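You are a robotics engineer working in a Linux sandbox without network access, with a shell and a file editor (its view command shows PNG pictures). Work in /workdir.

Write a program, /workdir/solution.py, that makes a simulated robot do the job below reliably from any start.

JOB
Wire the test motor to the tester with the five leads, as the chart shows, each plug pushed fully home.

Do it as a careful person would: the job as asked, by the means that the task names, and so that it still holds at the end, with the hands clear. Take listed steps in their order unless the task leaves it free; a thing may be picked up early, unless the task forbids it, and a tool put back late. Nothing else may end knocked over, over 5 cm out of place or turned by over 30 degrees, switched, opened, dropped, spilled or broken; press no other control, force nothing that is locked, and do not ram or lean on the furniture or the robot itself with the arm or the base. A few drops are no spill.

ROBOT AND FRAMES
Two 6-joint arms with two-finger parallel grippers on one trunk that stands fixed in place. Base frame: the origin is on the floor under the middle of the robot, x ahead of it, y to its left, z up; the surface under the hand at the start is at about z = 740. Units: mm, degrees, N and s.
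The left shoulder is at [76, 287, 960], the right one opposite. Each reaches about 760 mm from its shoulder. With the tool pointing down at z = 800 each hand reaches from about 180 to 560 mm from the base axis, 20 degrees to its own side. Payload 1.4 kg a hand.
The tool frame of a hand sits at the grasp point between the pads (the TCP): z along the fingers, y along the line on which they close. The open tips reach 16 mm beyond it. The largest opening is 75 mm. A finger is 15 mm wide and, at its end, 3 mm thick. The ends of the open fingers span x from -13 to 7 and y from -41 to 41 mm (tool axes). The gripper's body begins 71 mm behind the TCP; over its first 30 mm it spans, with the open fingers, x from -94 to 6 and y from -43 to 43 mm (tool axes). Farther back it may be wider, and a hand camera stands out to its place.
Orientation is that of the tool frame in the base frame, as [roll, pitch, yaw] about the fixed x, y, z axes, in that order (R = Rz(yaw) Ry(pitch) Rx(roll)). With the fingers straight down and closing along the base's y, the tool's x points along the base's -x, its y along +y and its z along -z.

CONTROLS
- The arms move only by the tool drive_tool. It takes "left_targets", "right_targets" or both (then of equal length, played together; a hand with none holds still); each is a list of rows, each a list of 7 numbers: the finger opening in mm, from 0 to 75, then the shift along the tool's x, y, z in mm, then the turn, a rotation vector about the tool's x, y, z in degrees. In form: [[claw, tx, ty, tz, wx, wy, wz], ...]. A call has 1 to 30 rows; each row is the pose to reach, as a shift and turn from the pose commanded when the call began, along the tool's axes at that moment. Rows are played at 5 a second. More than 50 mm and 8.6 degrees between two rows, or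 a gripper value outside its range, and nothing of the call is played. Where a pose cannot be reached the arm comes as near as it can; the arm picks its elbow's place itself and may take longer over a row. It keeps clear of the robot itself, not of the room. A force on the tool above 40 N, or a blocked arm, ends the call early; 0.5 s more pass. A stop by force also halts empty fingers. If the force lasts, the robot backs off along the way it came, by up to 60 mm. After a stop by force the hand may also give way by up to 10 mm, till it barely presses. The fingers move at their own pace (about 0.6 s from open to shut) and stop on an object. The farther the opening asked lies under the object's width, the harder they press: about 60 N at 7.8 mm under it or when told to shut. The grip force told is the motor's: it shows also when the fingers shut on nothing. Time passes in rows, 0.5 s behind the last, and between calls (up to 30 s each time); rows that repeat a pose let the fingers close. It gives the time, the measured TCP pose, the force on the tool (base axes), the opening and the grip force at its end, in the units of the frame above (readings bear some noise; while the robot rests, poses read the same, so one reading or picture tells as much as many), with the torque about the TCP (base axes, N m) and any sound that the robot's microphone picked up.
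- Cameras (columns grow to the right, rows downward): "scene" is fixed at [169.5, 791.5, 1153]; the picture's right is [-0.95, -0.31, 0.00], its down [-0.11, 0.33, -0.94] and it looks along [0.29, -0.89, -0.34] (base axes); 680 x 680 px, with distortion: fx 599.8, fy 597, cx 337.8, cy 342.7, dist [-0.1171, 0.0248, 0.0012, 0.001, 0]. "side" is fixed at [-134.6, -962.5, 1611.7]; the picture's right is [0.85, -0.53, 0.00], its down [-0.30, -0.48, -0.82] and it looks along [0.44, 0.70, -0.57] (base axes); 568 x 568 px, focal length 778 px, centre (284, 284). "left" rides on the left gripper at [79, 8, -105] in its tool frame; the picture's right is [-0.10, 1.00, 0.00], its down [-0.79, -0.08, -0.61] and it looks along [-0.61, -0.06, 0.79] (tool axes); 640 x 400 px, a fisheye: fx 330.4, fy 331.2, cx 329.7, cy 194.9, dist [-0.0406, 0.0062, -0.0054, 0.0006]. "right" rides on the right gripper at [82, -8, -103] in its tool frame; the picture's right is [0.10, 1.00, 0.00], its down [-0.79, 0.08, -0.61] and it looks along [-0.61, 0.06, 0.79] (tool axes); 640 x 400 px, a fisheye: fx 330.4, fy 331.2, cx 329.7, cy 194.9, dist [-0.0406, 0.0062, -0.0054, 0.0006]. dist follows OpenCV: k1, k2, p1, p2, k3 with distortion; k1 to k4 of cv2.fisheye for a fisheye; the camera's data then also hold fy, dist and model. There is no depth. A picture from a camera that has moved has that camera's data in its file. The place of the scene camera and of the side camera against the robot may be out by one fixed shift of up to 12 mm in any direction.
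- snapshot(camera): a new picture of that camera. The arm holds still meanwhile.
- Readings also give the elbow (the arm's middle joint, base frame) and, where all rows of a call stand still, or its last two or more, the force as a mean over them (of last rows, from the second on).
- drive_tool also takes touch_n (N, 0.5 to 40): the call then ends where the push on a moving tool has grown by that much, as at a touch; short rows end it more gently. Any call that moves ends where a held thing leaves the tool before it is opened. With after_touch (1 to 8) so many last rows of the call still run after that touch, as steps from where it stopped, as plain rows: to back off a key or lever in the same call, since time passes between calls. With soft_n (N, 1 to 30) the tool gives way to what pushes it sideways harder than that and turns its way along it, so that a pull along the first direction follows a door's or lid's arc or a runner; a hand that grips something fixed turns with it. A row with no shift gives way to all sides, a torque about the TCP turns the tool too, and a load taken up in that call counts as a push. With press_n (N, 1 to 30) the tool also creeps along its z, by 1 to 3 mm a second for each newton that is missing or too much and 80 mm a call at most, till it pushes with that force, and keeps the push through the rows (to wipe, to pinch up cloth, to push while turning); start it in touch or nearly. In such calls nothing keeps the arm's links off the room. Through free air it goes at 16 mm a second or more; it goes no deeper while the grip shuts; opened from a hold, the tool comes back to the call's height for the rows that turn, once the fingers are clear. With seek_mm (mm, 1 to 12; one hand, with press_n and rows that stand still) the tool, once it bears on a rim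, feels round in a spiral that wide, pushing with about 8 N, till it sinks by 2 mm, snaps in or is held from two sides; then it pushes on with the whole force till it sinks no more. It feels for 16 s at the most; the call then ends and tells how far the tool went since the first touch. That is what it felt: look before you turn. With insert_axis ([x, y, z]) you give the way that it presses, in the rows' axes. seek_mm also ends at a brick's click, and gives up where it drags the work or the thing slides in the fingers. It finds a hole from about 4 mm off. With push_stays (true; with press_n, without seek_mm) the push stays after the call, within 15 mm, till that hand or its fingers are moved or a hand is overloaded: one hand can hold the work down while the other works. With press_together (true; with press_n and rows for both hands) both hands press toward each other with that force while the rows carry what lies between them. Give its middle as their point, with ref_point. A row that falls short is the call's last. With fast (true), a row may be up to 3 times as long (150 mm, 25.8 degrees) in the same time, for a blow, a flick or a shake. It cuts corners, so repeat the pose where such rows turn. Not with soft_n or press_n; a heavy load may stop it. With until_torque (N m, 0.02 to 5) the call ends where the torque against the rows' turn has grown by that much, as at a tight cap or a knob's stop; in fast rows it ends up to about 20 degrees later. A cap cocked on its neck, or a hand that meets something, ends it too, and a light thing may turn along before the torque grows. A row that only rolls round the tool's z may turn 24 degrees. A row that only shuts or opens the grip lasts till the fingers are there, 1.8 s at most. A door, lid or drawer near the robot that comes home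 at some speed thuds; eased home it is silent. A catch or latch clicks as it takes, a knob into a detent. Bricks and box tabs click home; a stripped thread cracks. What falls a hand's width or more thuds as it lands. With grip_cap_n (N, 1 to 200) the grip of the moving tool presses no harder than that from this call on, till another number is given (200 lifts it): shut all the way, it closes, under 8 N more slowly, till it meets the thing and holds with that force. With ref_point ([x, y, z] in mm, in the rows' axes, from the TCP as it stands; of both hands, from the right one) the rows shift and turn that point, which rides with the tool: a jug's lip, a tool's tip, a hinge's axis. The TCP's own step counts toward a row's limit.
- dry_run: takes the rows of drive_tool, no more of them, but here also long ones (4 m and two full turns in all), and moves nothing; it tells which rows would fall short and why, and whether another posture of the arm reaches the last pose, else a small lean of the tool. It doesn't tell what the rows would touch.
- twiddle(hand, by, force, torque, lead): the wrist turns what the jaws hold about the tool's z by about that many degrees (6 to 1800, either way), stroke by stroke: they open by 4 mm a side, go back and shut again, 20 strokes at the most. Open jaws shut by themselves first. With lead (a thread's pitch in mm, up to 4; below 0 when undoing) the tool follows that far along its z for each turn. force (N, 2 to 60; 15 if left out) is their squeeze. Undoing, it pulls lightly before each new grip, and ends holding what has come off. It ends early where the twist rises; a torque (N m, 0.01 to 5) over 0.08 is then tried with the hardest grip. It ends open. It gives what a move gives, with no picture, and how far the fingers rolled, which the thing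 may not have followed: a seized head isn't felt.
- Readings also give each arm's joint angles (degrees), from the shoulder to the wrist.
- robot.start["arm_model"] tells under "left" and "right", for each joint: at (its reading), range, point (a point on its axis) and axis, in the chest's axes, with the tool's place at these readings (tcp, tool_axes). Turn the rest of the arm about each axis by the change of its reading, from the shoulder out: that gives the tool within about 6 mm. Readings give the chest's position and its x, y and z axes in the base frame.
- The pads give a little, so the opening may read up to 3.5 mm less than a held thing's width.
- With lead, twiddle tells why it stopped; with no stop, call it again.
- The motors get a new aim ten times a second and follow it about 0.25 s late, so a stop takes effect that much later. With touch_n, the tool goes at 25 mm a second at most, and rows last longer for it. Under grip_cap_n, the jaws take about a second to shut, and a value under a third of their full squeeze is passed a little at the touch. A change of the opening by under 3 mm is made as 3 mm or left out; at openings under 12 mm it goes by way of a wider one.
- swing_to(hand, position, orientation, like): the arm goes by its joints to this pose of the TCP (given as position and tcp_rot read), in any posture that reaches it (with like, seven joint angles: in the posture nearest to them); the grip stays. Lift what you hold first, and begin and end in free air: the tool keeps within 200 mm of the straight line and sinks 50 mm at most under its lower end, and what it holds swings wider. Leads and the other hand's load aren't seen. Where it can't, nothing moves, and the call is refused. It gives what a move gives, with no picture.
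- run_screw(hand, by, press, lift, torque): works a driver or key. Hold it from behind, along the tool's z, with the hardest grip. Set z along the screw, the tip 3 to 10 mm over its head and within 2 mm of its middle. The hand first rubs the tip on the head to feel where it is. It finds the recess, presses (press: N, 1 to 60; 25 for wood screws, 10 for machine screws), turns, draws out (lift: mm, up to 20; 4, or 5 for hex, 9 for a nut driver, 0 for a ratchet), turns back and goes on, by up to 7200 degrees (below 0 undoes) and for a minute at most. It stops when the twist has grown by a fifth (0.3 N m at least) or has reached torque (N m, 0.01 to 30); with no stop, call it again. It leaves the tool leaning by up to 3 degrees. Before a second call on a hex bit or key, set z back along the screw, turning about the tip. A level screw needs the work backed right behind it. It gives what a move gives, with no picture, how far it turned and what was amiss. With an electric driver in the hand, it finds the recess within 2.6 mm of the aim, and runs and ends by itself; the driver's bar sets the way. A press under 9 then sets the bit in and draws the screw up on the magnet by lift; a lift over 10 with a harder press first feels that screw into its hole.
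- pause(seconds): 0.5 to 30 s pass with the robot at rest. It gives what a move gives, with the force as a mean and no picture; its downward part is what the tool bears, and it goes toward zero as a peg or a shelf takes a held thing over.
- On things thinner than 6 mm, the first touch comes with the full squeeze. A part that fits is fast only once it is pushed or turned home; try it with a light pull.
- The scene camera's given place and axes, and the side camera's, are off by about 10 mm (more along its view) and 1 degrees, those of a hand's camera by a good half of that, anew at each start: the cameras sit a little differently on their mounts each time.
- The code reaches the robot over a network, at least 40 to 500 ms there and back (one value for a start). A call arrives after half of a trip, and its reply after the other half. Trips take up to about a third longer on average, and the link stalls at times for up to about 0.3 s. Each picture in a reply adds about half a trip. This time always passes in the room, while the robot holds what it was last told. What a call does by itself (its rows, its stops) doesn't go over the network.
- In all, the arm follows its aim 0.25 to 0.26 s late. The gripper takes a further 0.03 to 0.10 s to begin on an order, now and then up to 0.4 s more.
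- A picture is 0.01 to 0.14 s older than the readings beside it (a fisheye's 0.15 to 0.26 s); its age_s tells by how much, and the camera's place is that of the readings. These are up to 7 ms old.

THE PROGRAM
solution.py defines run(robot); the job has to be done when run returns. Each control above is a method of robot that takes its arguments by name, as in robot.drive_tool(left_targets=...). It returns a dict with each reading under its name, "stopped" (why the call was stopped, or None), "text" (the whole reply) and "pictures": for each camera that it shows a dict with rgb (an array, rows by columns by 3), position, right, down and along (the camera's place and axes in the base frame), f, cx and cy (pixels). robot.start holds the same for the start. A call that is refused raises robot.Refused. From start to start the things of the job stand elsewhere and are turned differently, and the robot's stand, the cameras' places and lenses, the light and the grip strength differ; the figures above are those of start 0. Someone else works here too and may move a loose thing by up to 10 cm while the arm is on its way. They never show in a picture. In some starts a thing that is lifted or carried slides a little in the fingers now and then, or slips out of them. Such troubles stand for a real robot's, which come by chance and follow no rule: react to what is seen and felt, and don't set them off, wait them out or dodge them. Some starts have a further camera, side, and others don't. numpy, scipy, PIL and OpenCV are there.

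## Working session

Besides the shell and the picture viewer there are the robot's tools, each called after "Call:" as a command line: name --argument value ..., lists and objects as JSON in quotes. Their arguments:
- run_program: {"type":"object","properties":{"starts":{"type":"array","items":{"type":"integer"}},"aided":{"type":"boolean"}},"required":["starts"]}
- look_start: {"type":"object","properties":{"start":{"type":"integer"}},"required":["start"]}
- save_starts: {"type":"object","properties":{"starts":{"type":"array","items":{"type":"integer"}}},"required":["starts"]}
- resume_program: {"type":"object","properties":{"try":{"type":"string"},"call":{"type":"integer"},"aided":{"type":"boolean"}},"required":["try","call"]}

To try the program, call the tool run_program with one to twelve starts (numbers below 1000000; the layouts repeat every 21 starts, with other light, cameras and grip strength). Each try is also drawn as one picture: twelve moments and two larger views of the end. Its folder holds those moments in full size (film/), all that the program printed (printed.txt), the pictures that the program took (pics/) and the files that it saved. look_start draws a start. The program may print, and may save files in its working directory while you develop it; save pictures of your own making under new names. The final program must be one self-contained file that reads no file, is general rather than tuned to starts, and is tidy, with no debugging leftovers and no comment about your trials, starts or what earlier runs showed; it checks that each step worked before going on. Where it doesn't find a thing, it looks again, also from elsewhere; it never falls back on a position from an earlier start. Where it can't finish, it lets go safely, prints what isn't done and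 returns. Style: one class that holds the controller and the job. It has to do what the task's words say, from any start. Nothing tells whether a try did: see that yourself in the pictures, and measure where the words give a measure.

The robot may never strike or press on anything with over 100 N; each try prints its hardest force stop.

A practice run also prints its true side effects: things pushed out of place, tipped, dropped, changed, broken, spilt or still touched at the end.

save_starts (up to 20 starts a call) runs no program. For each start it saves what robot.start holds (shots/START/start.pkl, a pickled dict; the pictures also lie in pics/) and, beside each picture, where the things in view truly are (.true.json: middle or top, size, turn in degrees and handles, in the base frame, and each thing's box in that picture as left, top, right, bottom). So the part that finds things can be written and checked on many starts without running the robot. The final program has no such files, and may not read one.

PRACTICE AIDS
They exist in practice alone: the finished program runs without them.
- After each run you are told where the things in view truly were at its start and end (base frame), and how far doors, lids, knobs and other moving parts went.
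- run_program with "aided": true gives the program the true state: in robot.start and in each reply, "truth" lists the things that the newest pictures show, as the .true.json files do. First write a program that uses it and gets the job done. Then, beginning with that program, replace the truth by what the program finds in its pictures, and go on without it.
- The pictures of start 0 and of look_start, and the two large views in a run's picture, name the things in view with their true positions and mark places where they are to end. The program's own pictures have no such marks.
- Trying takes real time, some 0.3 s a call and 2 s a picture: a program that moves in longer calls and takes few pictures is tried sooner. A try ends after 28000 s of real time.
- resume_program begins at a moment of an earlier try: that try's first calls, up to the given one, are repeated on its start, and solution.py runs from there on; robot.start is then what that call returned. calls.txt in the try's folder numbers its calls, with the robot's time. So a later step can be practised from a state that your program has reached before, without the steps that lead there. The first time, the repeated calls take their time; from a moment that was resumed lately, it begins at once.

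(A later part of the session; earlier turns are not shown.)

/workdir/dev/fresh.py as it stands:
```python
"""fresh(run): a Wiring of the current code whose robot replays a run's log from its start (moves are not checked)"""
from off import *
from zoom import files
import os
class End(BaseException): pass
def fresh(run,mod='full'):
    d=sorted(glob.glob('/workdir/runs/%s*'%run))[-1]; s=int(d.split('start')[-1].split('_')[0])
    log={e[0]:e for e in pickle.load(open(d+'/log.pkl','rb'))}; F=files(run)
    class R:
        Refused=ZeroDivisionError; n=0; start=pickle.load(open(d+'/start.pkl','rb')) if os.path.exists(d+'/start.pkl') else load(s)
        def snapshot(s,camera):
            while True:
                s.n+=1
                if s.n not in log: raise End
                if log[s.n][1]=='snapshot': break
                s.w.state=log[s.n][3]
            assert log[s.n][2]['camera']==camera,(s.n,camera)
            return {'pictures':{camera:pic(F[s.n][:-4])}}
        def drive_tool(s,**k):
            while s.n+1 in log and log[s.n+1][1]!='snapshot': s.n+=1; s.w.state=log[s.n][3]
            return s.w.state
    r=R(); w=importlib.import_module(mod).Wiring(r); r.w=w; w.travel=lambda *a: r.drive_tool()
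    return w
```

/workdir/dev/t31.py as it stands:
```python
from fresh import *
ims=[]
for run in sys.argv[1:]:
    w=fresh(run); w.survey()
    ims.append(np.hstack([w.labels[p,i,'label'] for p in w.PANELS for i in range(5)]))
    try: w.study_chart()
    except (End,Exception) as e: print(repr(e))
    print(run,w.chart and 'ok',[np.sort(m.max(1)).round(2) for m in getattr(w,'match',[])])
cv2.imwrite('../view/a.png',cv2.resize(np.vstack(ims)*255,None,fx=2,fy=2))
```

```bash
cd /workdir/dev; sed -n 1,260p p_job.py
```

```text
    # ------------------------------------------------------------------ survey

    def within_reach(self, hand, pose):
        """The pose, drawn towards the shoulder as far as the arm needs."""
        towards = self.unit(np.array([76, 287 if hand == "left" else -287, pose[1][2]]) - pose[1])
        nearer = ((pose[0], pose[1] + step * towards) for step in range(0, 161, 20))
        return next((pose for pose in nearer if self.margin(hand, pose) > 6), None)

    def visit(self, hand, pose, gap):
        """Take a hand to a viewpoint, or as near as it gets, and return its picture."""
        self.opening[hand], pose = gap, self.within_reach(hand, pose)
        if pose:
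            self.travel(hand, pose)
        return self.look(hand)

    def viewpoint(self, hand, offset, yaw, tilt):
        """A pose before the tester for the left hand, or its mirror image before the motor for the right."""
        panel, side = ("tester", 1) if hand == "left" else ("motor", -1)
        return self.tool(side * yaw, tilt), self.panels[panel][1] + np.multiply(offset, [1, side, 1])

    def find_panels(self):
        """Find both rows of sockets roughly; returns the pictures that showed them."""
        shown = []
        for x, y in ((300, 0), (300, 110), (300, -110), (370, 0), (260, 50)):
            places = {"left": (x, y + 130, 925.0), "right": (x, y - 190, 925.0)}
            order = self.HANDS if y >= 0 else self.HANDS[::-1]
            views = {hand: self.visit(hand, (self.tool(0, 45), np.array(places[hand])), 0) for hand in order}
            for panel, hand in zip(self.PANELS * 2, self.HANDS + self.HANDS[::-1]):
                pose = panel not in self.panels and self.find_panel(views[hand], panel)
                if pose:
                    self.panels[panel] = pose
                    self.sight(views[hand], [panel], 20, 3)
            shown += views.values()
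            if len(self.panels) == 2:
                return shown
        raise Unfinished("the sockets of the tester and the motor were not found")

    def survey(self):
        """Calibrate hands and arms, find the panels and copy their labels."""
        for hand in self.HANDS:
            view = self.view(hand, self.robot.start["pictures"][hand])
            self.balance(view)
            self.calibrate_mount(view)
        views = self.find_panels()
        for offset, yaw, tilt, reach in (((-75, 0, 110), 0, 30, 30), ((-140, 0, 160), 0, 20, 18),
                                         ((-120, 130, 70), -35, 38, 18), ((-50, 0, 62), 0, 50, 14)):
            for hand, panel in zip(self.HANDS, self.PANELS):
                views.append(self.visit(hand, self.viewpoint(hand, offset, yaw, tilt), 75))
                self.sight(views[-1], [panel], reach, 3)
            self.calibrate_arms(views)
        for view in views:
            self.sight(view, [self.PANELS[view.hand == "left"]], 30, 5)
        self.calibrate_arms(views)
        for view in views:
            self.sight(view, self.PANELS, 8, 3)
        self.calibrate_arms(views)
        for view in views[::-1]:
            panel = self.PANELS[self.HANDS.index(view.hand)]
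            if sum(key[0] == panel for key in view.marks) >= 3:
                self.copy_labels(view, panel)
        self.note("survey", [len(v.marks) for v in views], ["%.1f" % np.abs(self.mark_misses(v)).max(initial=0) for v in views],
                  *[(p[1][:2], round(self.heading(p), 1)) for p in self.panels.values()], self.stand_edge)
        if len(self.labels) < 10:
            raise Unfinished("the sockets could not be measured")

    def study_chart(self):
        """Look at the chart with the fingers open and shut, so that they hide none of it."""
        for offset, yaw, tilt in (((-100, 0, 200), -15, 62), ((-140, 40, 170), -20, 66), ((-80, -20, 230), -10, 55)):
            for hand in self.HANDS:
                views = [self.visit(hand, self.viewpoint(hand, offset, yaw, tilt), 75)]
                self.grip(hand, 0)
                self.chart = self.read_chart(views + [self.look(hand)])
                if self.chart:
                    return
        raise Unfinished("the chart could not be read")

    # ------------------------------------------------------------------ finding and taking plugs

    def vacant(self, colour):
        return [key for key in self.chart[colour] if key not in self.filled]

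    def loose_plugs(self, view, colour):
        """Plugs of a colour that a picture shows lying on the bench, as (quality, pose); a clear one rates about 2.5."""
        plugs, seated = [], [self.socket(*key) - [15, 0, 0] for key in self.filled if self.filled[key] == colour]
        for likeness, plug in self.lying_plugs(view, colour):
            score, plug = self.search_plug(view, colour, plug, range(-4, 5), range(-2, 3), [0], yaws=range(-8, 9, 4))
            plug, found = self.fit_plug(view, colour, plug, (2, 1, 1, 1, 4))
            level = self.on_level(view, self.project(view, plug[1]), self.SOCKET_Z)
            doubts = sum(name == colour and np.linalg.norm(plug[1] - place) < 25 for name, place in self.phantoms)
            quality = likeness + score + found - 0.25 * doubts - (np.linalg.norm(plug[1] - self.camera(view)[1]) - 350) / 800
            room = self.distance(plug[1] + np.outer([-15, 15], plug[0][:, 0]), self.panel_boxes()).min()
            if quality > 1.5 and room > -4 and all(np.linalg.norm(level - seat) > 22 for seat in seated):
                plugs.append((quality, self.facing(view, colour, plug)))
        return plugs

    def facing(self, view, colour, plug):
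        """The plug's pose, turned round if the cable shows at its front."""
        return (plug[0] @ self.frame(180), plug[1]) if self.cable_lead(view, colour, plug) < -10 else plug

    def lead_points(self, view, colour):
        """Where a picture shows a lead: on the bench, or arching down to it from a socket."""
        pixels = np.argwhere(self.mask(view.rgb, colour))[:, ::-1]
        points = self.on_level(view, pixels, self.TABLE + 3)
        for height, key in itertools.product(range(10, 46, 7), (key for key in self.filled if self.filled[key] == colour)):
            higher = self.on_level(view, pixels, self.TABLE + height)
            hanging = np.linalg.norm((higher - self.socket(*key))[:, :2], axis=1) < 170 - 2.3 * height
            points[hanging] = higher[hanging]
        return points[np.linalg.norm(points - self.camera(view)[1], axis=1) < 440]

    def scan(self, first):
        """Look over the bench till all loose plugs are accounted for; returns them as (colour, pose, quality)."""
        found = {colour: self.sightings.get(colour, []) for colour in self.chart if self.vacant(colour)}
        clutter = {colour: [] for colour in self.COLOURS}
        for offset, tilt, gap in self.OVERVIEWS:
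            for hand in sorted(self.HANDS, key=lambda hand: hand != first):
                view = self.mended(self.visit(hand, self.viewpoint(hand, offset, 0, tilt), gap))
                for colour, plugs in found.items():
                    merged = []
                    for quality, plug in sorted(plugs + self.loose_plugs(view, colour), key=lambda entry: -entry[0]):
                        if all(np.linalg.norm(plug[1] - other[1]) > 45 for _, other in merged):
                            merged.append((quality, plug))
                    found[colour] = merged[:len(self.vacant(colour))]
                for colour, points in clutter.items():
                    points.append(self.lead_points(view, colour))
            if sum(quality > self.SURE for plugs in found.values() for quality, _ in plugs) >= 10 - len(self.filled):
                break
        self.clutter = {colour: np.unique(np.round(np.vstack(points) / 4), axis=0) * 4 for colour, points in clutter.items()}
        self.note("scan", len(points), *["%s %.2f %s" % (c, q, self.describe(c, p)) for c, plugs in found.items() for q, p in plugs])
        self.sightings = {colour: [(min(quality, self.SURE + 0.05), plug) for quality, plug in plugs if quality > 1.9]
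                          for colour, plugs in found.items()}
        return [(colour, plug, quality) for colour, plugs in found.items() for quality, plug in plugs]

    def park(self, hand):
        pose = self.tool(0, 10), np.array([260, 480 if hand == "left" else -480, 960.0])
        for _ in range(3):
            if np.linalg.norm(self.pose(hand)[1] - pose[1]) > 30:
                self.travel(hand, pose)

    def spot_plug(self, hand, colour, expected):
        """Measure from close by the plug that lies about where one is expected; None if there is none."""
        view = self.mended(self.look(hand))
        score, plug = self.search_plug(view, colour, expected, np.arange(-27, 28, 1.5), range(-16, 17), [0], yaws=range(-20, 21, 5))
        plug, found = self.fit_plug(view, colour, plug, (5, 3, 3, 1, 4), (3, 3, 2, 2))
        self.note("spot %.2f %.2f %.0f" % (score, found, self.cable_lead(view, colour, plug)), self.describe(colour, plug))
        if score < 0.42 or found < 0.35:
            self.phantoms.append((colour, expected[1]))
            return None
        plug = self.facing(view, colour, plug)
        return self.frame(self.heading(plug)), self.on_level(view, self.project(view, plug[1]), self.LYING_Z)

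    def approach(self, hand, pose):
        """Bring the hand to a pose closely enough for the fingers to pass on both sides of a plug; tells whether nothing stopped it."""
        goal = pose
        for _ in range(3):
            if not self.ease(hand, goal):
                return False
            miss = self.twist(self.pose(hand), pose)
            if abs(miss[:3] @ pose[0][:, 1]) < 1.7 and np.linalg.norm(miss[:2]) < 4:
                break
            goal = self.shifted(goal, 0.5 * miss)
        return True

    def touch_down(self, hand, pose):
        """Lower the hand till the bench bears it; tells how far above the pose that is."""
        for height in np.arange(4.5, -13, -3):
            self.ease(hand, self.raised(pose, height), 5)
            if self.state[hand + "_wrist_force"][2] > 2.5:
                break
        self.note("down", height, self.twist(pose, self.pose(hand)), self.state[hand + "_wrist_force"])
        return self.pose(hand)[1][2] - pose[1][2]

    def take(self, hand, plug, grasp):
        """From above a plug just spotted, close the fingers on it and lift it; returns its pose in the tool frame, or None."""
        ray = plug[1] - self.compose(self.pose(hand), self.mount[hand])[1]
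        pose, held = self.grasp_pose(plug, grasp), None
        if self.approach(hand, self.raised(pose, 17)):
            sunk = min(self.touch_down(hand, pose) - self.TOUCH, 2) * (not grasp.endwise)
            plug = plug[0], plug[1] + ray * sunk / ray[2]
            pose = self.grasp_pose(plug, grasp)
            if not grasp.endwise and abs((self.pose(hand)[1] - pose[1]) @ plug[0][:, 0]) > 4.5:
                self.ease(hand, self.raised(self.pose(hand), 7))
                self.approach(hand, self.raised(pose, 8))
                self.touch_down(hand, pose)
            self.grip(hand, 2 * self.HALF - 6 if grasp.endwise else self.SHUT)
            held = self.compose(self.inverse(self.pose(hand)), plug)
            self.note("gap", self.state[hand + "_finger_gap"], self.describe_held(self.straightened(held)))
            if not self.holding(hand, grasp.endwise):
                self.grip(hand, grasp.gap)
                held = None
        self.ease(hand, self.hover(pose, grasp.gap))
        return held

    def straightened(self, held):
        """A plug's pose in the tool frame once the pads have centred it."""
        axis = self.unit(held[0][:, 0] * [1, 0, 1])
        return np.c_[axis, [0, 1, 0], np.cross(axis, [0, 1, 0])], held[1] * [1, 0, 1]

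    def follow_plug(self, view, task, refine=False):
        """Measure the plug in the fingers anew if it has slid; tells whether it still sits well enough for its socket."""
        colour, plug = task.colour, self.compose(view.tool, task.held)
        if refine:
            plug = self.search_plug(view, colour, plug, range(-7, 8), (-0.7, 0, 0.7), [0])[1]
            plug = self.fit_plug(view, colour, plug, (2.5, 0.7, 0.6, 0.6, 1.5))[0]
        stayed = self.search_plug(view, colour, plug, [0], (-0.4, 0, 0.4), (-0.4, 0, 0.4))[0]
        slid, other = self.search_plug(view, colour, plug, (-6, 0, 6), (-0.7, 0, 0.7), np.arange(-9, 9.1, 0.6), range(-2, 21, 2))
        if slid > stayed + 0.09 + 0.01 * self.failures[task.key]:
            plug = self.fit_plug(view, colour, other, (3, 0.7, 1.5, 2, 1.5))[0]
        task.held = self.compose(self.inverse(view.tool), plug)
        self.note("held %.2f %.2f" % (stayed, slid), self.describe_held(task.held), only=refine or slid > stayed + 0.07)
        R, p = self.compose(self.inverse(self.ready()), task.held)
        room = self.clearance([self.at_socket(task.key, task.held, (self.PIN, 0, 0))], 12)[0]
        return self.holding(task.hand) and slid > 0.33 and abs(self.turned(R)[1]) < 5.5 and p[2] > -4.3 and room > 1

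    def holding(self, hand, endwise=False):
        width = 2 * (self.HALF if endwise else self.RADIUS)
        return width - 3 < self.state[hand + "_finger_gap"] < width + 12 * endwise

    def lay_down(self, hand, held, spot, grasp):
        pose = self.grasp_pose(spot, grasp)
        self.travel(hand, self.hover(pose, grasp.gap), held)
        self.ease(hand, self.raised(pose, 6), 6)
        self.touch_down(hand, pose)
        self.opening[hand] = max(grasp.gap, 26)
        self.ease(hand, self.raised(self.pose(hand), 3))
        self.ease(hand, self.hover(pose, grasp.gap))

    # ------------------------------------------------------------------ plugging in

    def new_task(self, hand, colour, key, held):
        """A plug on its way into a socket; bias is the hand's error as seen, lead what its commands have to add."""
        known = [place for place in self.biases if place[0] == hand]
        nearest = min(known, key=lambda place: np.linalg.norm(self.socket(*place[1]) - self.socket(*key)), default=None)
        bias = self.biases.get(nearest, np.zeros(6))
        return SimpleNamespace(hand=hand, colour=colour, key=key, held=held, bias=bias, lead=np.zeros(6))

    def tool_pose(self, task):
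        return self.shifted(self.pose(task.hand), task.bias)

    def tip(self, task):
        """The held plug's tip from its socket's mouth, in the panel's axes."""
        R, p = self.compose(self.tool_pose(task), task.held)
        return (p + (self.HALF + self.PIN) * R[:, 0] - self.socket(*task.key)) @ self.panels[task.key[0]][0]

    def sight_panel(self, task, reach):
        """Take a picture and let the panel's marks correct where the hand is thought to be."""
        view = self.look(task.hand)
        view.tool = self.tool_pose(task)
        if any(self.locate(view, task.key[0], wider, task.held) for wider in (reach, 20)):
            self.locate(view, task.key[0], 5, task.held)
            task.bias = self.biases[task.hand, task.key] = self.twist(self.pose(task.hand), view.tool)
        return view

    def sight_plug(self, task, reach):
        """Measure hand and plug before the socket; tells whether the plug still sits well enough in the fingers."""
        view = self.sight_panel(task, reach)
        self.note("sight", len(view.marks), task.key in view.marks, "tip", self.tip(task), "bias", task.bias,
                  self.describe(task.colour, self.compose(view.tool, task.held)))
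        return self.follow_plug(view, task)
```

```bash
cd /workdir/dev; sed -n 261,503p p_job.py; cat p_plan.py | head -0
```

```text
    def aim_turns(self, task, offset):
        return self.turns_to(task.hand, self.shifted(self.at_socket(task.key, task.held, offset), task.lead - task.bias))

    def run_up(self, task, offset):
        """Come up to the socket from behind, each joint turning one way only, so that friction acts alike every time."""
        turns = self.aim_turns(task, offset)
        run = turns - self.aim_turns(task, offset - [15, 0, 0])
        drag, run = np.sign(run) * self.FRICTION, np.sign(run) * np.maximum(np.abs(run), 1)
        back = self.moved(task.hand, turns - run - drag)
        forth = [self.moved(task.hand, turns - run * share + drag) for share in (0.8, 0.6, 0.4, 0.2, 0, 0, 0)]
        self.drive(task.hand, self.line(self.aim[task.hand], back, 12) + [back] * 2 + forth)

    def press(self, task, side, stages, step, hold=1):
        """Push the plug through stages of (depth, force); the soft joints are commanded past by what the force bends them."""
        hand, rows = task.hand, [self.aim[task.hand]]
        drag = np.sign(self.aim_turns(task, [-3, *side]) - self.aim_turns(task, [-18, *side])) * self.FRICTION
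        for depth, force in stages:
            turns, push = self.aim_turns(task, [depth, *side]), force * self.panels[task.key[0]][0][:, 0]
            (R, _), jacobian = self.chain(hand, self.joints(hand) + turns)
            lever = R @ (task.held[1] + (self.HALF + self.PIN) * task.held[0][:, 0])
            torques = np.degrees(jacobian[:3]).T @ push + jacobian[3:].T @ np.cross(lever, push)
            rows += self.line(rows[-1], self.moved(hand, turns + drag + torques / self.STIFFNESS), step)
        self.drive(hand, rows[1:] + rows[-1:] * hold)
        self.note("press", stages[-1], "tip", self.tip(task), "SNAP" * self.snapped)
        return self.tip(task)

    def relax(self, hand):
        """Take the load off the arm, leaving the hand where it is."""
        if np.linalg.norm(self.aim[hand][1] - self.reading(hand)[1]) > 1:
            self.glide(hand, self.reading(hand), 30)

    def find_hole(self, task):
        """Line the pin up by sight and feel for the hole; tells whether the pin went in."""
        for probe in self.PROBES:
            offset = np.array([-3, probe[0], probe[1] + 0.3])
            for _ in range(4):
                self.run_up(task, offset)
                if not self.sight_plug(task, 8):
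                    return False
                miss = self.tip(task) - offset
                if np.hypot(*miss[1:]) < 0.8 and abs(miss[0]) < 3:
                    break
                task.lead += 0.8 * self.twist(self.tool_pose(task), self.at_socket(task.key, task.held, offset))
            touch = self.press(task, offset[1:], ((3, 1), (6, 3.5)), 5.5)[0]
            depth = self.press(task, offset[1:], ((8, 5), (12, 8)), 8, 2)[0]
            if depth > 7 and depth - touch > 4.5 or depth > 13 or self.snapped:
                return True
            self.relax(task.hand)
        return False

    def push_home(self, task, forces):
        """One firm push along the line that the pin has taken."""
        tip = self.tip(task)
        self.press(task, tip[1:] + [0, 1], [(min(tip[0] + force / 4, 22), force) for force in forces], 45, 3)
        self.relax(task.hand)

    def seat_gap(self, view, colour, home):
        """How far a plug in a socket stands off its home, from where its colour ends: (gap, how well it shows)."""
        R = home[0]
        score, plug = self.search_plug(view, colour, home, np.arange(-16, 3.1, 0.5), (-0.7, 0, 0.7), [0])
        eye, steps = R.T @ (self.camera(view)[1] - plug[1]), np.arange(-6, 6.01, 0.1)
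        rim = [[(self.HALF + step, 6.3 * np.cos(angle), 6.3 * np.sin(angle)) for step in steps]
               for angle in np.arctan2(eye[2], eye[1]) + np.radians([-30, -15, 0, 15, 30])]
        profile = self.sample(view.rgb, self.project(view, rim @ R.T + plug[1])).mean(axis=0) @ self.COLOURS[colour][3]
        end = steps[np.argmax(profile < (profile[:25].mean() + profile[-30:].mean()) / 2)]
        return (home[1] - plug[1]) @ R[:, 0] - end - 0.3, score

    def seated_plug(self, task):
        """Stand back from a socket and measure the gap between its plug and the panel; None if no plug is in it."""
        hand, R, mouth = task.hand, self.panels[task.key[0]][0], self.socket(*task.key)
        task.held, best = None, (None, 0.42)
        for tilt, back, above in ((20, 38, 45), (30, 30, 50), (self.TILT, 25, 45), (12, 55, 55)):
            tool = self.tool(self.heading((R, mouth)), tilt)
            pose = tool, mouth + R @ [-back, 0, above] - tool @ self.FINGERTIP
            if self.margin(hand, pose) < 5:
                continue
            if np.linalg.norm(self.pose(hand)[1] - pose[1]) > 75 or self.pose(hand)[1][2] > pose[1][2] - 25:
                self.travel(hand, pose)
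            self.ease(hand, self.shifted(pose, -task.bias * [1, 1, 1, 0, 0, 0]), 14)
            view = self.sight_panel(task, 10)
            gap, score = self.seat_gap(view, task.colour, (R, mouth - self.HALF * R[:, 0]))
            self.note("seat", task.key, task.colour, tilt, len(view.marks), "%.2f" % score, gap,
                      self.describe(task.colour, (R, mouth - (self.HALF + gap) * R[:, 0])))
            if len(view.marks) >= 3 and score > best[1]:
                best = gap, score
            if best[1] > 0.62 or len(view.marks) >= 3 and score < 0.25:
                break
        return best[0]

    def secure(self, task):
        """See that a socket's plug is fully home, and take hold again to push it there if it is not; tells whether it is."""
        for attempt in range(4):
            gap = self.seated_plug(task)
            if gap is None:
                self.filled.pop(task.key, None)
                return False
            self.filled[task.key] = task.colour
            if gap < 0.8 + 0.35 * attempt or attempt == 3:
                return gap < 1.9
            self.realign(task.hand)
            task.lead = np.zeros(6)
            for rise in (17, 17, -1):
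                pose = self.at_socket(task.key, self.ready(), (self.PIN - gap, 0, rise))
                self.ease(task.hand, self.shifted(pose, -task.bias), 6)
            self.grip(task.hand, self.SHUT)
            if self.holding(task.hand):
                plug = self.compose(self.at_socket(task.key, self.ready(), (self.PIN - gap, 0, 0)), self.ready())
                task.held = self.straightened(self.compose(self.inverse(self.tool_pose(task)), plug))
                self.push_home(task, (2, 4, 8, 12, 16, 20, 24, 24 + 2 * attempt))
            self.grip(task.hand, 26)

    def insert(self, task):
        """Carry a held plug to its socket and push it in; tells whether it went in."""
        self.travel(task.hand, self.at_socket(task.key, task.held, (-25, 0, 3)), task.held)
        self.realign(task.hand)
        self.snapped = False
        if self.sight_plug(task, 12) and self.find_hole(task):
            self.push_home(task, (12, 16, 20, 24))
            if self.snapped or self.tip(task)[0] > 7:
                return True
        R, p = self.pose(task.hand)
        self.ease(task.hand, (R, p - [28 + max(self.tip(task)[0], -28), 0, 0]))
        return self.tip(task)[0] > 5

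    # ------------------------------------------------------------------ the job

    def other(self, hand):
        return self.HANDS[hand == "left"]

    def destination(self, colour, plug, plugs):
        """The socket for a plug: of a lead's two loose ends, the one on the tester's side goes to the tester."""
        keys = self.vacant(colour)
        sides = [other[1][1] for name, other, _ in plugs if name == colour and other is not plug]
        divide = sides[0] if sides else np.mean([self.socket(*key)[1] for key in keys])
        return max(keys, key=lambda key: np.sign(plug[1][1] - divide) * self.socket(*key)[1])

    def inside(self, plug):
        """Whether a plug lies within the span of the sockets."""
        return self.socket("motor", 4)[1] - 40 < plug[1][1] < self.socket("tester", 0)[1] + 40

    def urgency(self, job):
        """Sorting key: first the plugs that could slip under the stand, be covered by plugged leads, or fall off the bench."""
        x, depth = job.plug[1][0], self.front() - job.plug[1][0]
        rank = 0 if x < self.stand_edge + 45 else 1 + job.blocked if self.inside(job.plug) else 3 if depth > self.BRINK else 4
        return job.quality < 1.9, self.failures[job.key] // 3, rank, depth if rank else x

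    def jobs(self, plugs):
        """What is to be done with each loose plug, the most urgent first."""
        jobs = [SimpleNamespace(colour=colour, plug=plug, quality=quality, key=self.destination(colour, plug, plugs),
                                others=[other for _, other, seen in plugs if other is not plug and seen > 1.9])
                for colour, plug, quality in plugs]
        for job in jobs:
            job.blocked = any(self.in_front(other, job.key) for other in job.others)
            job.rivals = [other.key for other in jobs if other is not job and self.inside(other.plug)]
        return sorted((job for job in jobs if self.failures[job.key] < 12), key=self.urgency)

    def plan(self, job):
        """How to go on with a plug: straight to its socket if that can be done well, else to a better place on the bench."""
        direct = self.direct_plan(job.colour, job.plug, job.key)
        in_the_way = job.blocked and any(self.in_front(job.plug, key) for key in job.rivals) and not self.shifted_ends[job.key]
        if direct and direct.cost < 14 and not in_the_way:
            return direct
        shift = self.shift_plan(job)
        return shift if shift and (not direct or shift.cost < direct.cost - 5 + 12 * in_the_way) else direct

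    def work_on(self, job):
        """Plug one end in, or else move it to where that can be done next; returns the hand that was used, or None."""
        hand, colour, key = None, job.colour, job.key
        self.sightings[colour] = [(self.SURE - 0.1, plug) for _, plug in self.sightings[colour] if plug is not job.plug]
        for _ in range(4):
            plan = self.plan(job)
            if not plan:
                break
            hand, grasp = plan.hand, plan.grasp
            self.note("PLAN", colour, key, hand, vars(grasp), plan.spot and (plan.spot[1], self.heading(plan.spot)), job.blocked)
            self.park(self.other(hand))
            self.opening[hand] = grasp.gap
            self.travel(hand, self.hover(self.grasp_pose(job.plug, grasp), grasp.gap))
            self.realign(hand)
            plug = self.spot_plug(hand, colour, job.plug)
            if not plug:
                break
            pose, change, job.plug = self.grasp_pose(plug, grasp), self.twist(job.plug, plug), plug
            feasible = self.margin(hand, pose) > 1 and self.clearance([pose], grasp.gap)[0] > -4
            if not feasible or np.linalg.norm(change[:3]) > 18 or abs(change[5]) > 12:
                continue
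            if self.carry(job, plan):
                return hand
            self.setbacks[hand, key] += 1
            self.missed.append(pose)
            break
        self.failures[key] += 1
        return hand

    def carry(self, job, plan):
        """Take the plug under the hand and bring it where the plan says; tells whether it got there."""
        hand, grasp = plan.hand, plan.grasp
        held = self.take(hand, job.plug, grasp)
        if not held:
            return False
        if plan.spot:
            self.lay_down(hand, held, plan.spot, grasp)
            self.shifted_ends[job.key] += 1
            self.failures[job.key] += self.shifted_ends[job.key] > 2
            return True
        task = self.new_task(hand, job.colour, job.key, self.straightened(held))
        if self.follow_plug(self.look(hand), task, True) and self.insert(task):
            self.relax(hand)
            self.grip(hand, 26)
            self.filled[job.key] = job.colour
            self.secure(task)
        elif self.state[hand + "_finger_gap"] > self.SHUT + 2:
            self.lay_down(hand, held, job.plug, grasp)
        return job.key in self.filled

    def inspect(self):
        """Look at every socket, and push home any plug that has come loose; returns the sockets that are not done."""
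        undone = []
        for key, colour in sorted(((key, colour) for colour, keys in self.chart.items() for key in keys),
                                  key=lambda entry: self.socket(*entry[0])[1]):
            hand = max(self.HANDS, key=lambda hand: self.socket_margin(hand, key))
            self.park(self.other(hand))
            self.opening[hand] = 26
            if not self.secure(self.new_task(hand, colour, key, None)):
                undone.append(key)
        self.park(hand)
        return undone

    def wire(self, hand="left"):
        """Plug in one end after another; returns the sockets that are not done."""
        idle = 0
        for _ in range(60):
            used = None
            if len(self.filled) < 10:
                self.note("MARK", hand)
                used = next(filter(None, map(self.work_on, self.jobs(self.scan(hand)))), None)
                hand = used or hand
            if not used:
                self.note("MARK", hand)
                undone, idle, self.sightings = self.inspect(), idle + 1, {}
                if not undone or idle == 4:
                    return undone
        return self.inspect()
```

```bash
cd /workdir/dev; cat p_plan.py; cat dbg.py exp.py build.sh brief.sh
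```

```text
    # ------------------------------------------------------------------ planning

    def hull(self, gap):
        """Points on the hand, in tool axes, and the room that each of them needs."""
        edges = [((6.5, 3, 16), (-4.5, 3, 16), -2), ((-13, 3, 9), (-94, 16, -58), -1), ((-17, 4, 5.5), (-90, 15, -54.5), -1),
                 ((6.5, 6, -2), (6.5, 8, -13), 0), ((6.5, 12, -24), (6.5, 25, -55), 3), ((6.5, 25, -55), (-70, 20, -58), 0)]
        edges = [(np.add(a, [0, gap / 2, 0]), np.add(b, [0, gap / 2, 0]), room) for a, b, room in edges]
        edges += [((6, 43, -71), (-80, 43, -71), 6), ((-94, 43, -71), (-94, 0, -71), 0), ((6, 43, -101), (-94, 43, -101), 6),
                  ((6, 43, -71), (6, 0, -71), 6), ((-44, 0, -120), (-44, 0, -220), 42), ((20, 8, -108), (55, 8, -108), 14),
                  ((79, 8, -105), (79, 0, -105), 22)]
        rows = np.vstack([np.linspace([*a, room], [*b, room], int(np.linalg.norm(np.subtract(a, b)) / 14) + 2)
                          for a, b, room in edges])
        rows = np.vstack([rows, rows * [1, -1, 1, 1]])
        return rows[:, :3], rows[:, 3]

    def front(self):
        return min((pose[1][0] for pose in self.panels.values()), default=np.inf)

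    def panel_boxes(self):
        return [(pose, low, high) for panel, pose in self.panels.items() for low, high in self.BOXES[panel]]

    def obstacles(self):
        """Boxes that the hands keep out of, as (pose, low corner, high corner)."""
        stand = [((np.eye(3), np.zeros(3)), (-300, -600, low), (self.stand_edge + more, 600, 857))
                 for low, more in ((782, -8), (810, 3))]
        plugs = [((self.panels[key[0]][0], self.socket(*key)), (-48, -8, -45), (0, 8, 8)) for key in self.filled]
        return stand + self.panel_boxes() + plugs

    @staticmethod
    def distance(points, boxes):
        """From each point to the nearest box; negative inside one."""
        beyond = np.array([np.maximum(low - (points - p) @ R, (points - p) @ R - high) for (R, p), low, high in boxes])
        return (np.linalg.norm(np.maximum(beyond, 0), axis=-1) + np.minimum(beyond.max(axis=-1), 0)).min(axis=0)

    def clearance(self, poses, gap, held=None):
        """For each tool pose, the room left beyond what the hand and a held plug need."""
        points, room = self.hull(gap)
        if held:
            points = np.vstack([points, held[1] + np.outer([-15, 0, 15, 27], held[0][:, 0])])
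            room = np.r_[room, 7, 7, 7, 6]
        world = np.array([points @ R.T + p for R, p in poses])
        height = np.where(points[:, 2] < -20, world[..., 2] - self.TABLE, np.inf)
        return (np.minimum(height, self.distance(world, self.obstacles())) - room).min(axis=1)

    def grasp_pose(self, plug, grasp):
        """Tool pose that has a lying plug between the pads, with the fingertips on the bench or, endwise, on pin and sleeve."""
        R = self.tool(self.heading(plug) + grasp.swivel, grasp.tilt, grasp.roll)
        corner = min(([x, y, 16] for x in (6.5, -4.5) for y in (9.5, -9.5)), key=R[2].dot)
        if grasp.endwise:
            return R, plug[1] + plug[0] @ [1, 0, 3] - R @ [corner[0], 0, 16]
        pad = np.array([1, grasp.slide, (R[2] @ corner + self.RADIUS - R[2, 0] - R[2, 1] * grasp.slide) / R[2, 2]])
        return R, plug[1] + grasp.along * plug[0][:, 0] - R @ pad

    def hover(self, pose, gap):
        """The pose above a grasp, set off from the panels or the stand if they are close."""
        options = [(pose[0], pose[1] + [aside, 0, self.HOVER]) for aside in (0, -22, 25)]
        return options[np.argmax(np.minimum(self.clearance(options, gap), 14))]

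    def crowding(self, colour, pose, gap):
        """How much of the other leads lies where the fingers come down."""
        R, p = pose
        others = np.vstack([points for name, points in self.clutter.items() if name != colour])
        tip = p + R @ [1, 0, 13]
        offsets = (others - tip) @ self.frame(self.heading((R[:, [1, 0, 2]], p)))
        ahead, height = offsets[:, 1], others[:, 2] - self.TABLE - 3
        return np.sum((np.abs(offsets[:, 0]) < gap / 2 + 5) & (np.abs(ahead) < 9 + height))

    def grasps(self, colour, plug, direct):
        """Ways to take a plug, best first; a direct one holds it ready for its socket."""
        if direct:
            choices = itertools.product((0, 12, -12, 24, -24), [self.TILT], [0], [0], [-9.4])
        else:
            swivels = [flip + skew for flip in (0, 180) for skew in (0, 25, -25, 50, -50)]
            tilts = self.TILT, 15, -10, -25
            choices = [*itertools.product(swivels, tilts, (0, 12, -12, 24, -24), (0, 5, -5), [0]),
                       *itertools.product(swivels, tilts, [0], [0], (8, -8)),
                       *itertools.product((90, -90, 75, -75, 105, -105), (46, 30, 10, -20, -27, -33), [0], [0], [0])]
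        options = [SimpleNamespace(swivel=s, tilt=t, roll=r, slide=d, along=a, endwise=70 < abs(s) < 110)
                   for s, t, r, d, a in choices]
        for grasp in options:
            skew = np.radians(abs((grasp.swivel + 90) % 180 - 90))
            grasp.gap = 44 if grasp.endwise else 2 * self.RADIUS / np.cos(skew) + 13 * np.tan(skew) + 10
            awkward = 7 + 18 * np.cos(skew) + 0.2 * max(0, grasp.tilt - 10) if grasp.endwise else 0.6 * (grasp.gap - 23)
            pose = self.grasp_pose(plug, grasp)
            grasp.room = self.clearance([pose, self.raised(pose, 17)], grasp.gap).min()
            grasp.cost = (awkward + 0.5 * abs(grasp.roll) + abs(grasp.slide) + 0.05 * abs(grasp.tilt - 15)
                          + 0.2 * abs(grasp.along) * (not direct) + 1.5 * max(0, 8 - grasp.room)
                          + 0.4 * self.crowding(colour, pose, grasp.gap) + self.bad_luck(pose))
        return sorted((grasp for grasp in options if grasp.room > 0), key=lambda grasp: grasp.cost)

    def bad_luck(self, pose):
        """What it costs that grasps like this one have failed."""
        return sum(7 * np.exp(-np.sum((self.twist(pose, failed) / [15, 15, 15, 30, 30, 30]) ** 2)) for failed in self.missed)

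    def raised(self, pose, height):
        return pose[0], pose[1] + height * self.UP

    def margin(self, hand, *poses):
        """Degrees left to the nearest joint limit over some true poses."""
        least = 90.0
        for pose in poses:
            least = min(least, self.solve(hand, pose)[1])
            if least < 0:
                break
        return least

    def ready(self):
        """A plug's pose in the tool frame after a direct grasp."""
        F = self.tool(0, self.TILT).T
        return F, self.FINGERTIP + F @ [11, 0, 5.5]

    def at_socket(self, key, held, offset, pitch=0.0, yaw=0.0):
        """Tool pose that puts a held plug's tip at an offset from a socket's mouth."""
        R = self.panels[key[0]][0]
        axes = R @ self.frame(yaw, pitch)
        tip = self.socket(*key) + R @ np.asarray(offset, float)
        return self.compose((axes, tip - (self.HALF + self.PIN) * axes[:, 0]), self.inverse(held))

    def socket_margin(self, hand, key):
        return self.margin(hand, *(self.at_socket(key, self.ready(), (depth, 0, 0)) for depth in (25, -25)))

    def grasp_margin(self, hand, plug, grasp):
        pose = self.grasp_pose(plug, grasp)
        return self.margin(hand, pose, self.hover(pose, grasp.gap))

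    def direct_plan(self, colour, plug, key):
        """The hand and grasp that can take a plug straight to a socket, or None."""
        plans, grasps = [], self.grasps(colour, plug, True)
        for hand in self.HANDS:
            spare = self.socket_margin(hand, key)
            for grasp in grasps if spare > 14 else []:
                margin = self.grasp_margin(hand, plug, grasp)
                if margin > 4:
                    cost = grasp.cost + 0.5 * max(0, 30 - spare) + 0.5 * max(0, 10 - margin) + 2 * self.setbacks[hand, key]
                    plans.append(SimpleNamespace(hand=hand, grasp=grasp, spot=None, cost=cost))
                    break
        return min(plans, key=lambda plan: plan.cost, default=None)

    def in_front(self, plug, key):
        """Whether a lead that hangs from a socket would come down on a plug."""
        depth, aside, _ = (self.socket(*key) - plug[1]) @ self.panels[key[0]][0]
        return depth < 165 and abs(aside) < 42

    def free_spots(self, job):
        """Poses on the bench from which a job's plug could be taken straight to its socket, nearest first."""
        colour, plug, key = job.colour, job.plug, job.key
        spots, clutter = [], np.vstack([points[:, :2] for name, points in self.clutter.items() if name != colour])
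        inward = -np.sign(plug[1][1] - np.mean([pose[1][1] for pose in self.panels.values()]))
        sockets = [other for keys in self.chart.values() for other in keys if other != key]
        for x, dy, turn in itertools.product(np.arange(self.front() - 70, 245, -20), (0, 30, -30, 60, -60, 100, -100, -140),
                                             (0, 30, 60, 90)):
            yaw = self.heading(plug) * (1 - turn / max(abs(self.heading(plug)), turn + 1))
            spot = self.frame(yaw), np.array([x, plug[1][1] + inward * dy, self.LYING_Z])
            if x > self.front() - self.BRINK and all(np.linalg.norm(spot[1] - other[1]) > 50 for other in job.others):
                axis = spot[1][:2] + np.outer([-15, 0, 15], spot[0][:2, 0])
                room = np.linalg.norm(clutter[:, None] - axis, axis=2).min(initial=30)
                covered = sum(self.in_front(spot, other) * (16 if other in job.rivals else 4) for other in sockets)
                effort = 0.1 * np.linalg.norm(spot[1] - plug[1]) + 0.05 * max(0, -dy) + 0.1 * turn
                spots.append((effort + max(0, 22 - room) + covered, spot))
        spots.sort(key=lambda spot: spot[0])
        rated = []
        for _, spot in spots:
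            plan = self.direct_plan(colour, spot, key)
            if plan and plan.cost < 7 + 2 * self.setbacks[plan.hand, key]:
                yield spot
            elif plan:
                rated.append((plan.cost, spot))
        yield from (spot for cost, spot in sorted(rated, key=lambda entry: entry[0]) if cost < 16)

    def shift_plan(self, job):
        """The hand, grasp and free spot for laying a plug where it can be taken directly, or None."""
        takes = ((hand, grasp) for grasp in self.grasps(job.colour, job.plug, False) for hand in self.HANDS
                 if self.grasp_margin(hand, job.plug, grasp) > 6)
        takes = list(itertools.islice(takes, 16))
        spots = list(itertools.islice(self.free_spots(job), 8 if takes else 0))
        for (hand, grasp), spot in itertools.product(takes, spots):
            if self.clearance([self.grasp_pose(spot, grasp)], grasp.gap)[0] > 5 and self.grasp_margin(hand, spot, grasp) > 3:
                return SimpleNamespace(hand=hand, grasp=grasp, spot=spot, cost=grasp.cost)
        return None


import pickle, time, copy, glob
np.set_printoptions(precision=1, suppress=True, linewidth=170)
A = np.array
class Spy:
    def __init__(s, robot):
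        s.r = robot; s.start = robot.start; s.Refused = robot.Refused; s.n = 0; s.log = []; s.truth = robot.start.get('truth'); s.w = None; s.ck = {}
    def __getattr__(s, name):
        def call(**k):
            if s.w is not None: aim = copy.deepcopy(s.w.aim)
            r = getattr(s.r, name)(**k); s.n += 1
            if 'truth' in r and r['truth']: s.truth = r['truth']
            s.log.append((s.n, name, k, {a: b for a, b in r.items() if a != 'pictures'}, aim if s.w is not None else None))
            return r
        return call
    def mark(s, tag, quiet=False, **extra):
        d = {k: v for k, v in s.w.__dict__.items() if k not in ('robot',) and not callable(v)}
        d['state'] = {k: v for k, v in d['state'].items() if k != 'pictures'}
        s.ck[s.n] = pickle.dumps((d, extra)); quiet or print('MARK', s.n, tag)
    def restore(s, run, n):
        d, extra = pickle.loads(pickle.load(open('/workdir/runs/%s/ck.pkl' % run, 'rb'))[n])
        w = Wiring.__new__(Wiring); w.__dict__.update(d); w.robot = s; s.w = w; s.n = n
        return w, extra
    def plug(s, colour, near):
        if not s.truth: return None
        T = s.truth['things'] if isinstance(s.truth, dict) else s.truth
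        ts = [t for t in T if t['name'] == colour + ' plug']
        if not ts: return None
        t = min(ts, key=lambda t: np.linalg.norm(np.array(t['centre']) - near))
        return t['centre'], t['tilt']
    def save(s):
        pickle.dump(s.start, open('start.pkl', 'wb')); pickle.dump(s.log, open('log.pkl', 'wb')); pickle.dump(s.ck, open('ck.pkl', 'wb'))
def st(w, h, tag=''):
    r = w.state; R, p = w.reading(h)
    print(' #%d %s %s t=%.0f read' % (w.robot.n, tag, h[0], r['time_s']), p, 'aim-read', w.aim[h][1] - p, 'F', r.get(h + '_mean force', r[h + '_wrist_force']), 'gap', r[h + '_finger_gap'], (r['stopped'] or '')[:60], r.get('sound') or '')
def ang(R):
    a = R[:, 0]; return np.degrees([np.arctan2(a[1], a[0]), np.arcsin(a[2])])
LOG=[]
def _note(self,*a,only=True):
    if not only: return
    r=self.robot if hasattr(self,'robot') else None
    if not isinstance(r,Spy): return
    if a[0]=='MARK': r.mark('',hand=a[1],quiet=True)
    f=lambda x: '%.1f'%x if isinstance(x,float) else str({k:(round(float(v),1)) for k,v in x.items()}) if isinstance(x,dict) else str(x)
    import re
    LOG.append(re.sub(r' +',' ',re.sub(r"np.float64|array|'[a-z]+': |stopped in |; the commanded.*|\(the readings.*|[',]",'','#%d '%r.n+' '.join(f(x) for x in a))))
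    open('notes.txt','a').write(LOG[-1]+'\n')
def _describe(self,colour,plug):
    t=self.robot.plug(colour,plug[1]) if isinstance(getattr(self,'robot',None),Spy) else None
    c=plug[1]+2*plug[0][:,0]; a=ang(plug[0])
    return '(%.0f %.0f %.0f y%.0f p%.1f)'%(*c,*a)+(' T(%.0f %.0f %.0f t%d)'%(*t[0],t[1]) if t else '')
def _dheld(self,held):
    F=self.tool(0,self.TILT).T; return '%s %s'%(F.T@(held[1]-self.FINGERTIP),ang(F.T@held[0]))
Wiring.note=_note; Wiring.describe=_describe; Wiring.describe_held=_dheld
def run(robot):
    robot=Spy(robot); w=Wiring(robot); robot.w=w
    try:
        w.survey()
        w.study_chart(); w.note(w.chart.items(),[m.round(2).tolist() for m in w.match])
        print('undone',w.wire(),dict(w.failures))
    except Unfinished as e: print(e)
    finally:
        print(len(w.filled),'filled'); robot.save()
#!/bin/bash
cd /workdir/dev
cat core.py p_chart.py p_plan.py p_job.py dbg.py > full.py
cat full.py ${1:-exp.py} > ../solution.py
python3 -c "import full"
#!/bin/bash
# brief.sh RUN [from to [pattern]]
f=$(ls -d /workdir/runs/$1* | tail -1)/notes.txt
awk -v a=${2:-0} -v b=${3:-99999} '{n=substr($1,2)+0} n>=a&&n<=b' $f | grep -E "${4:-PLAN|RAKE|STOP|seat|travel|REFUS|survey}" | grep -v "${X:-the arm was blocked}" | sed 's/ (right hand)//; s/ (left hand)//; s/the force on the tool passed its limit/force/; s/\.0\b//g' | cut -c1-${W:-130}
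```

```bash
cd /workdir/dev; ls ../runs | tail -30; ls ../runs/029_start44*; ./build.sh; timeout 500 python3 t31.py 029_start44 029_start33 029_start32 029_start41 2>&1 | tail -12
```

```text
021_start0
022_start0
023_start0
024_start0
024_start14
024_start2
025_start14
025_start2
026_start16
026_start2
026_start5
026_start7
027_start14
027_start16
027_start2
027_start5
028_start23
028_start24
028_start26
028_start27
028_start35
028_start37
029_start22
029_start28
029_start32
029_start33
029_start39
029_start40
029_start41
029_start44
calls.txt
ck.pkl
film
film.png
log.pkl
notes.txt
pics
printed.txt
solution.py
[ WARN:0@24.216] global loadsave.cpp:1063 imwrite_ Unsupported depth image for selected encoder is fallbacked to CV_8U.
Unfinished('the chart could not be read')
029_start44 None [array([0.7, 0.9, 0.9, 1. , 1. ], dtype=float32), array([0.4, 0.8, 0.9, 0.9, 0.9], dtype=float32), array([0.4, 0.9, 0.9, 0.9, 1. ], dtype=float32), array([0.4, 0.8, 0.9, 0.9, 1. ], dtype=float32), array([0.5, 0.6, 0.9, 0.9, 1. ], dtype=float32), array([0.5, 0.5, 0.9, 0.9, 1. ], dtype=float32)]
Unfinished('the chart could not be read')
029_start33 None [array([0.5, 0.8, 0.9, 0.9, 1. ], dtype=float32), array([0.6, 0.8, 0.9, 0.9, 1. ], dtype=float32), array([0.7, 1. , 1. , 1. , 1. ], dtype=float32), array([0.7, 0.8, 0.9, 0.9, 1. ], dtype=float32), array([0.7, 1. , 1. , 1. , 1. ], dtype=float32), array([0.6, 0.7, 0.8, 0.9, 1. ], dtype=float32), array([0.5, 0.8, 0.9, 0.9, 1. ], dtype=float32), array([0.5, 0.7, 0.9, 0.9, 1. ], dtype=float32)]
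029_start32 ok [array([0.8, 0.9, 0.9, 0.9, 0.9], dtype=float32), array([0.9, 1. , 1. , 1. , 1. ], dtype=float32)]
029_start41 ok [array([0.7, 0.9, 0.9, 0.9, 0.9], dtype=float32), array([0.9, 1. , 1. , 1. , 1. ], dtype=float32)]
```

View /workdir/view/a.png

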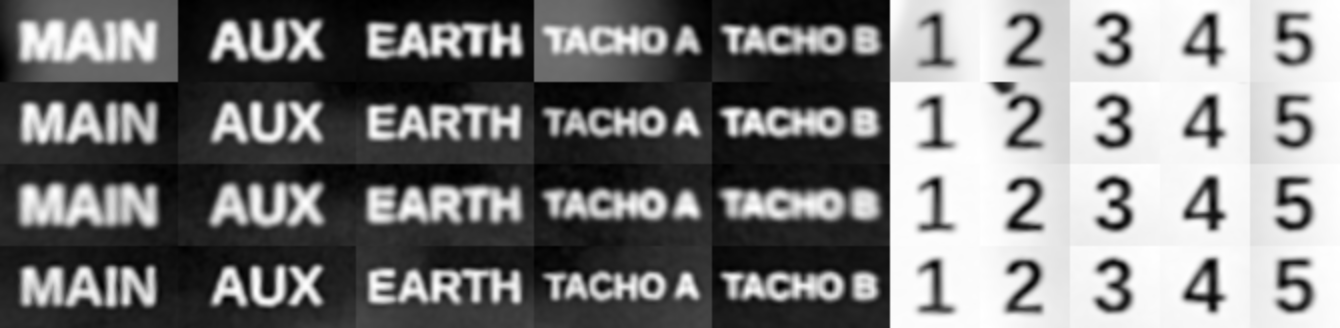

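```bash
cd /workdir/runs; for d in 02[4-9]*; do echo -n "$d "; grep -h dict_items $d/notes.txt | sed 's/dict_items//; s/(tester /t/g; s/(motor /m/g; s/[()]//g' | cut -c1-80; echo; done | grep -v '^$'
```

```text
024_start0 #44 ['brown', 'tester', 0, 'motor', 1, 'red', 'tester', 3, 'motor', 3, 'yellow',
024_start14 #36 ['brown', 'tester', 0, 'motor', 1, 'red', 'tester', 3, 'motor', 3, 'yellow',
024_start2 #24 ['brown', 'tester', 0, 'motor', 1, 'red', 'tester', 3, 'motor', 3, 'yellow',
025_start14 #28 [brown t0 m1 red t3 m3 yellow t4 m2 green t2 m4 blue t1 m0] [[[0.75999999046
025_start2 #24 [brown t0 m1 red t3 m3 yellow t4 m2 green t2 m4 blue t1 m0] [[[0.93000000715
026_start16 #24 [brown t0 m1 red t3 m3 yellow t4 m2 green t2 m4 blue t1 m0] [[[0.67000001668
026_start2 #24 [brown t0 m1 red t3 m3 yellow t4 m2 green t2 m4 blue t1 m0] [[[0.93000000715
026_start5 #24 [brown t0 m1 red t4 m3 yellow t3 m2 green t2 m4 blue t1 m0] [[[0.76999998092
026_start7 #24 [brown t0 m1 red t3 m3 yellow t4 m2 green t2 m4 blue t1 m0] [[[0.89999997615
027_start14 
027_start16 
027_start2 
027_start5 
028_start23 #24 [brown t0 m1 red t3 m3 yellow t4 m2 green t2 m4 blue t1 m0] [[[0.92000001668
028_start24 #24 [brown t0 m1 red t3 m3 yellow t4 m2 green t2 m4 blue t1 m0] [[[0.89999997615
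028_start26 #24 [brown t0 m1 red t4 m3 yellow t3 m2 green t2 m4 blue t1 m0] [[[0.81999999284
028_start27 #28 [brown t0 m1 red t4 m3 yellow t3 m2 green t2 m4 blue t1 m0] [[[0.81999999284
028_start35 #24 [brown t0 m1 red t3 m3 yellow t4 m2 green t2 m4 blue t1 m0] [[[0.79000002145
028_start37 #28 [brown t0 m1 red t3 m3 yellow t4 m2 green t2 m4 blue t1 m0] [[[0.93999999761
029_start22 #24 [brown t0 m1 red t4 m3 yellow t3 m2 green t2 m4 blue t1 m0] [[[0.75999999046
029_start28 #24 [brown t0 m1 red t4 m3 yellow t3 m2 green t2 m4 blue t1 m0] [[[0.91000002622
029_start32 #24 [brown t0 m1 red t3 m3 yellow t4 m2 green t2 m4 blue t1 m0] [[[0.87999999523
029_start33 
029_start39 #24 [brown t0 m1 red t3 m3 yellow t4 m2 green t2 m4 blue t1 m0] [[[0.95999997854
029_start40 #24 [brown t0 m1 red t3 m3 yellow t4 m2 green t2 m4 blue t1 m0] [[[0.81000000238
029_start41 #24 [brown t0 m1 red t3 m3 yellow t4 m2 green t2 m4 blue t1 m0] [[[0.92000001668
029_start44 
```

```bash
cd /workdir/dev; timeout 580 python3 t31.py 029_start28 029_start22 028_start26 028_start27 026_start7 026_start5 2>&1 | tail -12 | cut -c1-200
```

```text
[ WARN:0@33.727] global loadsave.cpp:1063 imwrite_ Unsupported depth image for selected encoder is fallbacked to CV_8U.
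029_start28 ok [array([0.8, 0.9, 0.9, 0.9, 0.9], dtype=float32), array([0.9, 1. , 1. , 1. , 1. ], dtype=float32)]
029_start22 ok [array([0.7, 0.8, 0.9, 0.9, 1. ], dtype=float32), array([0.9, 1. , 1. , 1. , 1. ], dtype=float32)]
028_start26 ok [array([0.7, 0.8, 0.8, 0.9, 0.9], dtype=float32), array([0.9, 1. , 1. , 1. , 1. ], dtype=float32)]
028_start27 ok [array([0.7, 0.8, 0.9, 0.9, 1. ], dtype=float32), array([0.9, 1. , 1. , 1. , 1. ], dtype=float32)]
026_start7 ok [array([0.9, 0.9, 0.9, 0.9, 0.9], dtype=float32), array([0.9, 1. , 1. , 1. , 1. ], dtype=float32)]
026_start5 ok [array([0.8, 0.8, 0.9, 0.9, 1. ], dtype=float32), array([0.9, 1. , 1. , 1. , 1. ], dtype=float32)]
```

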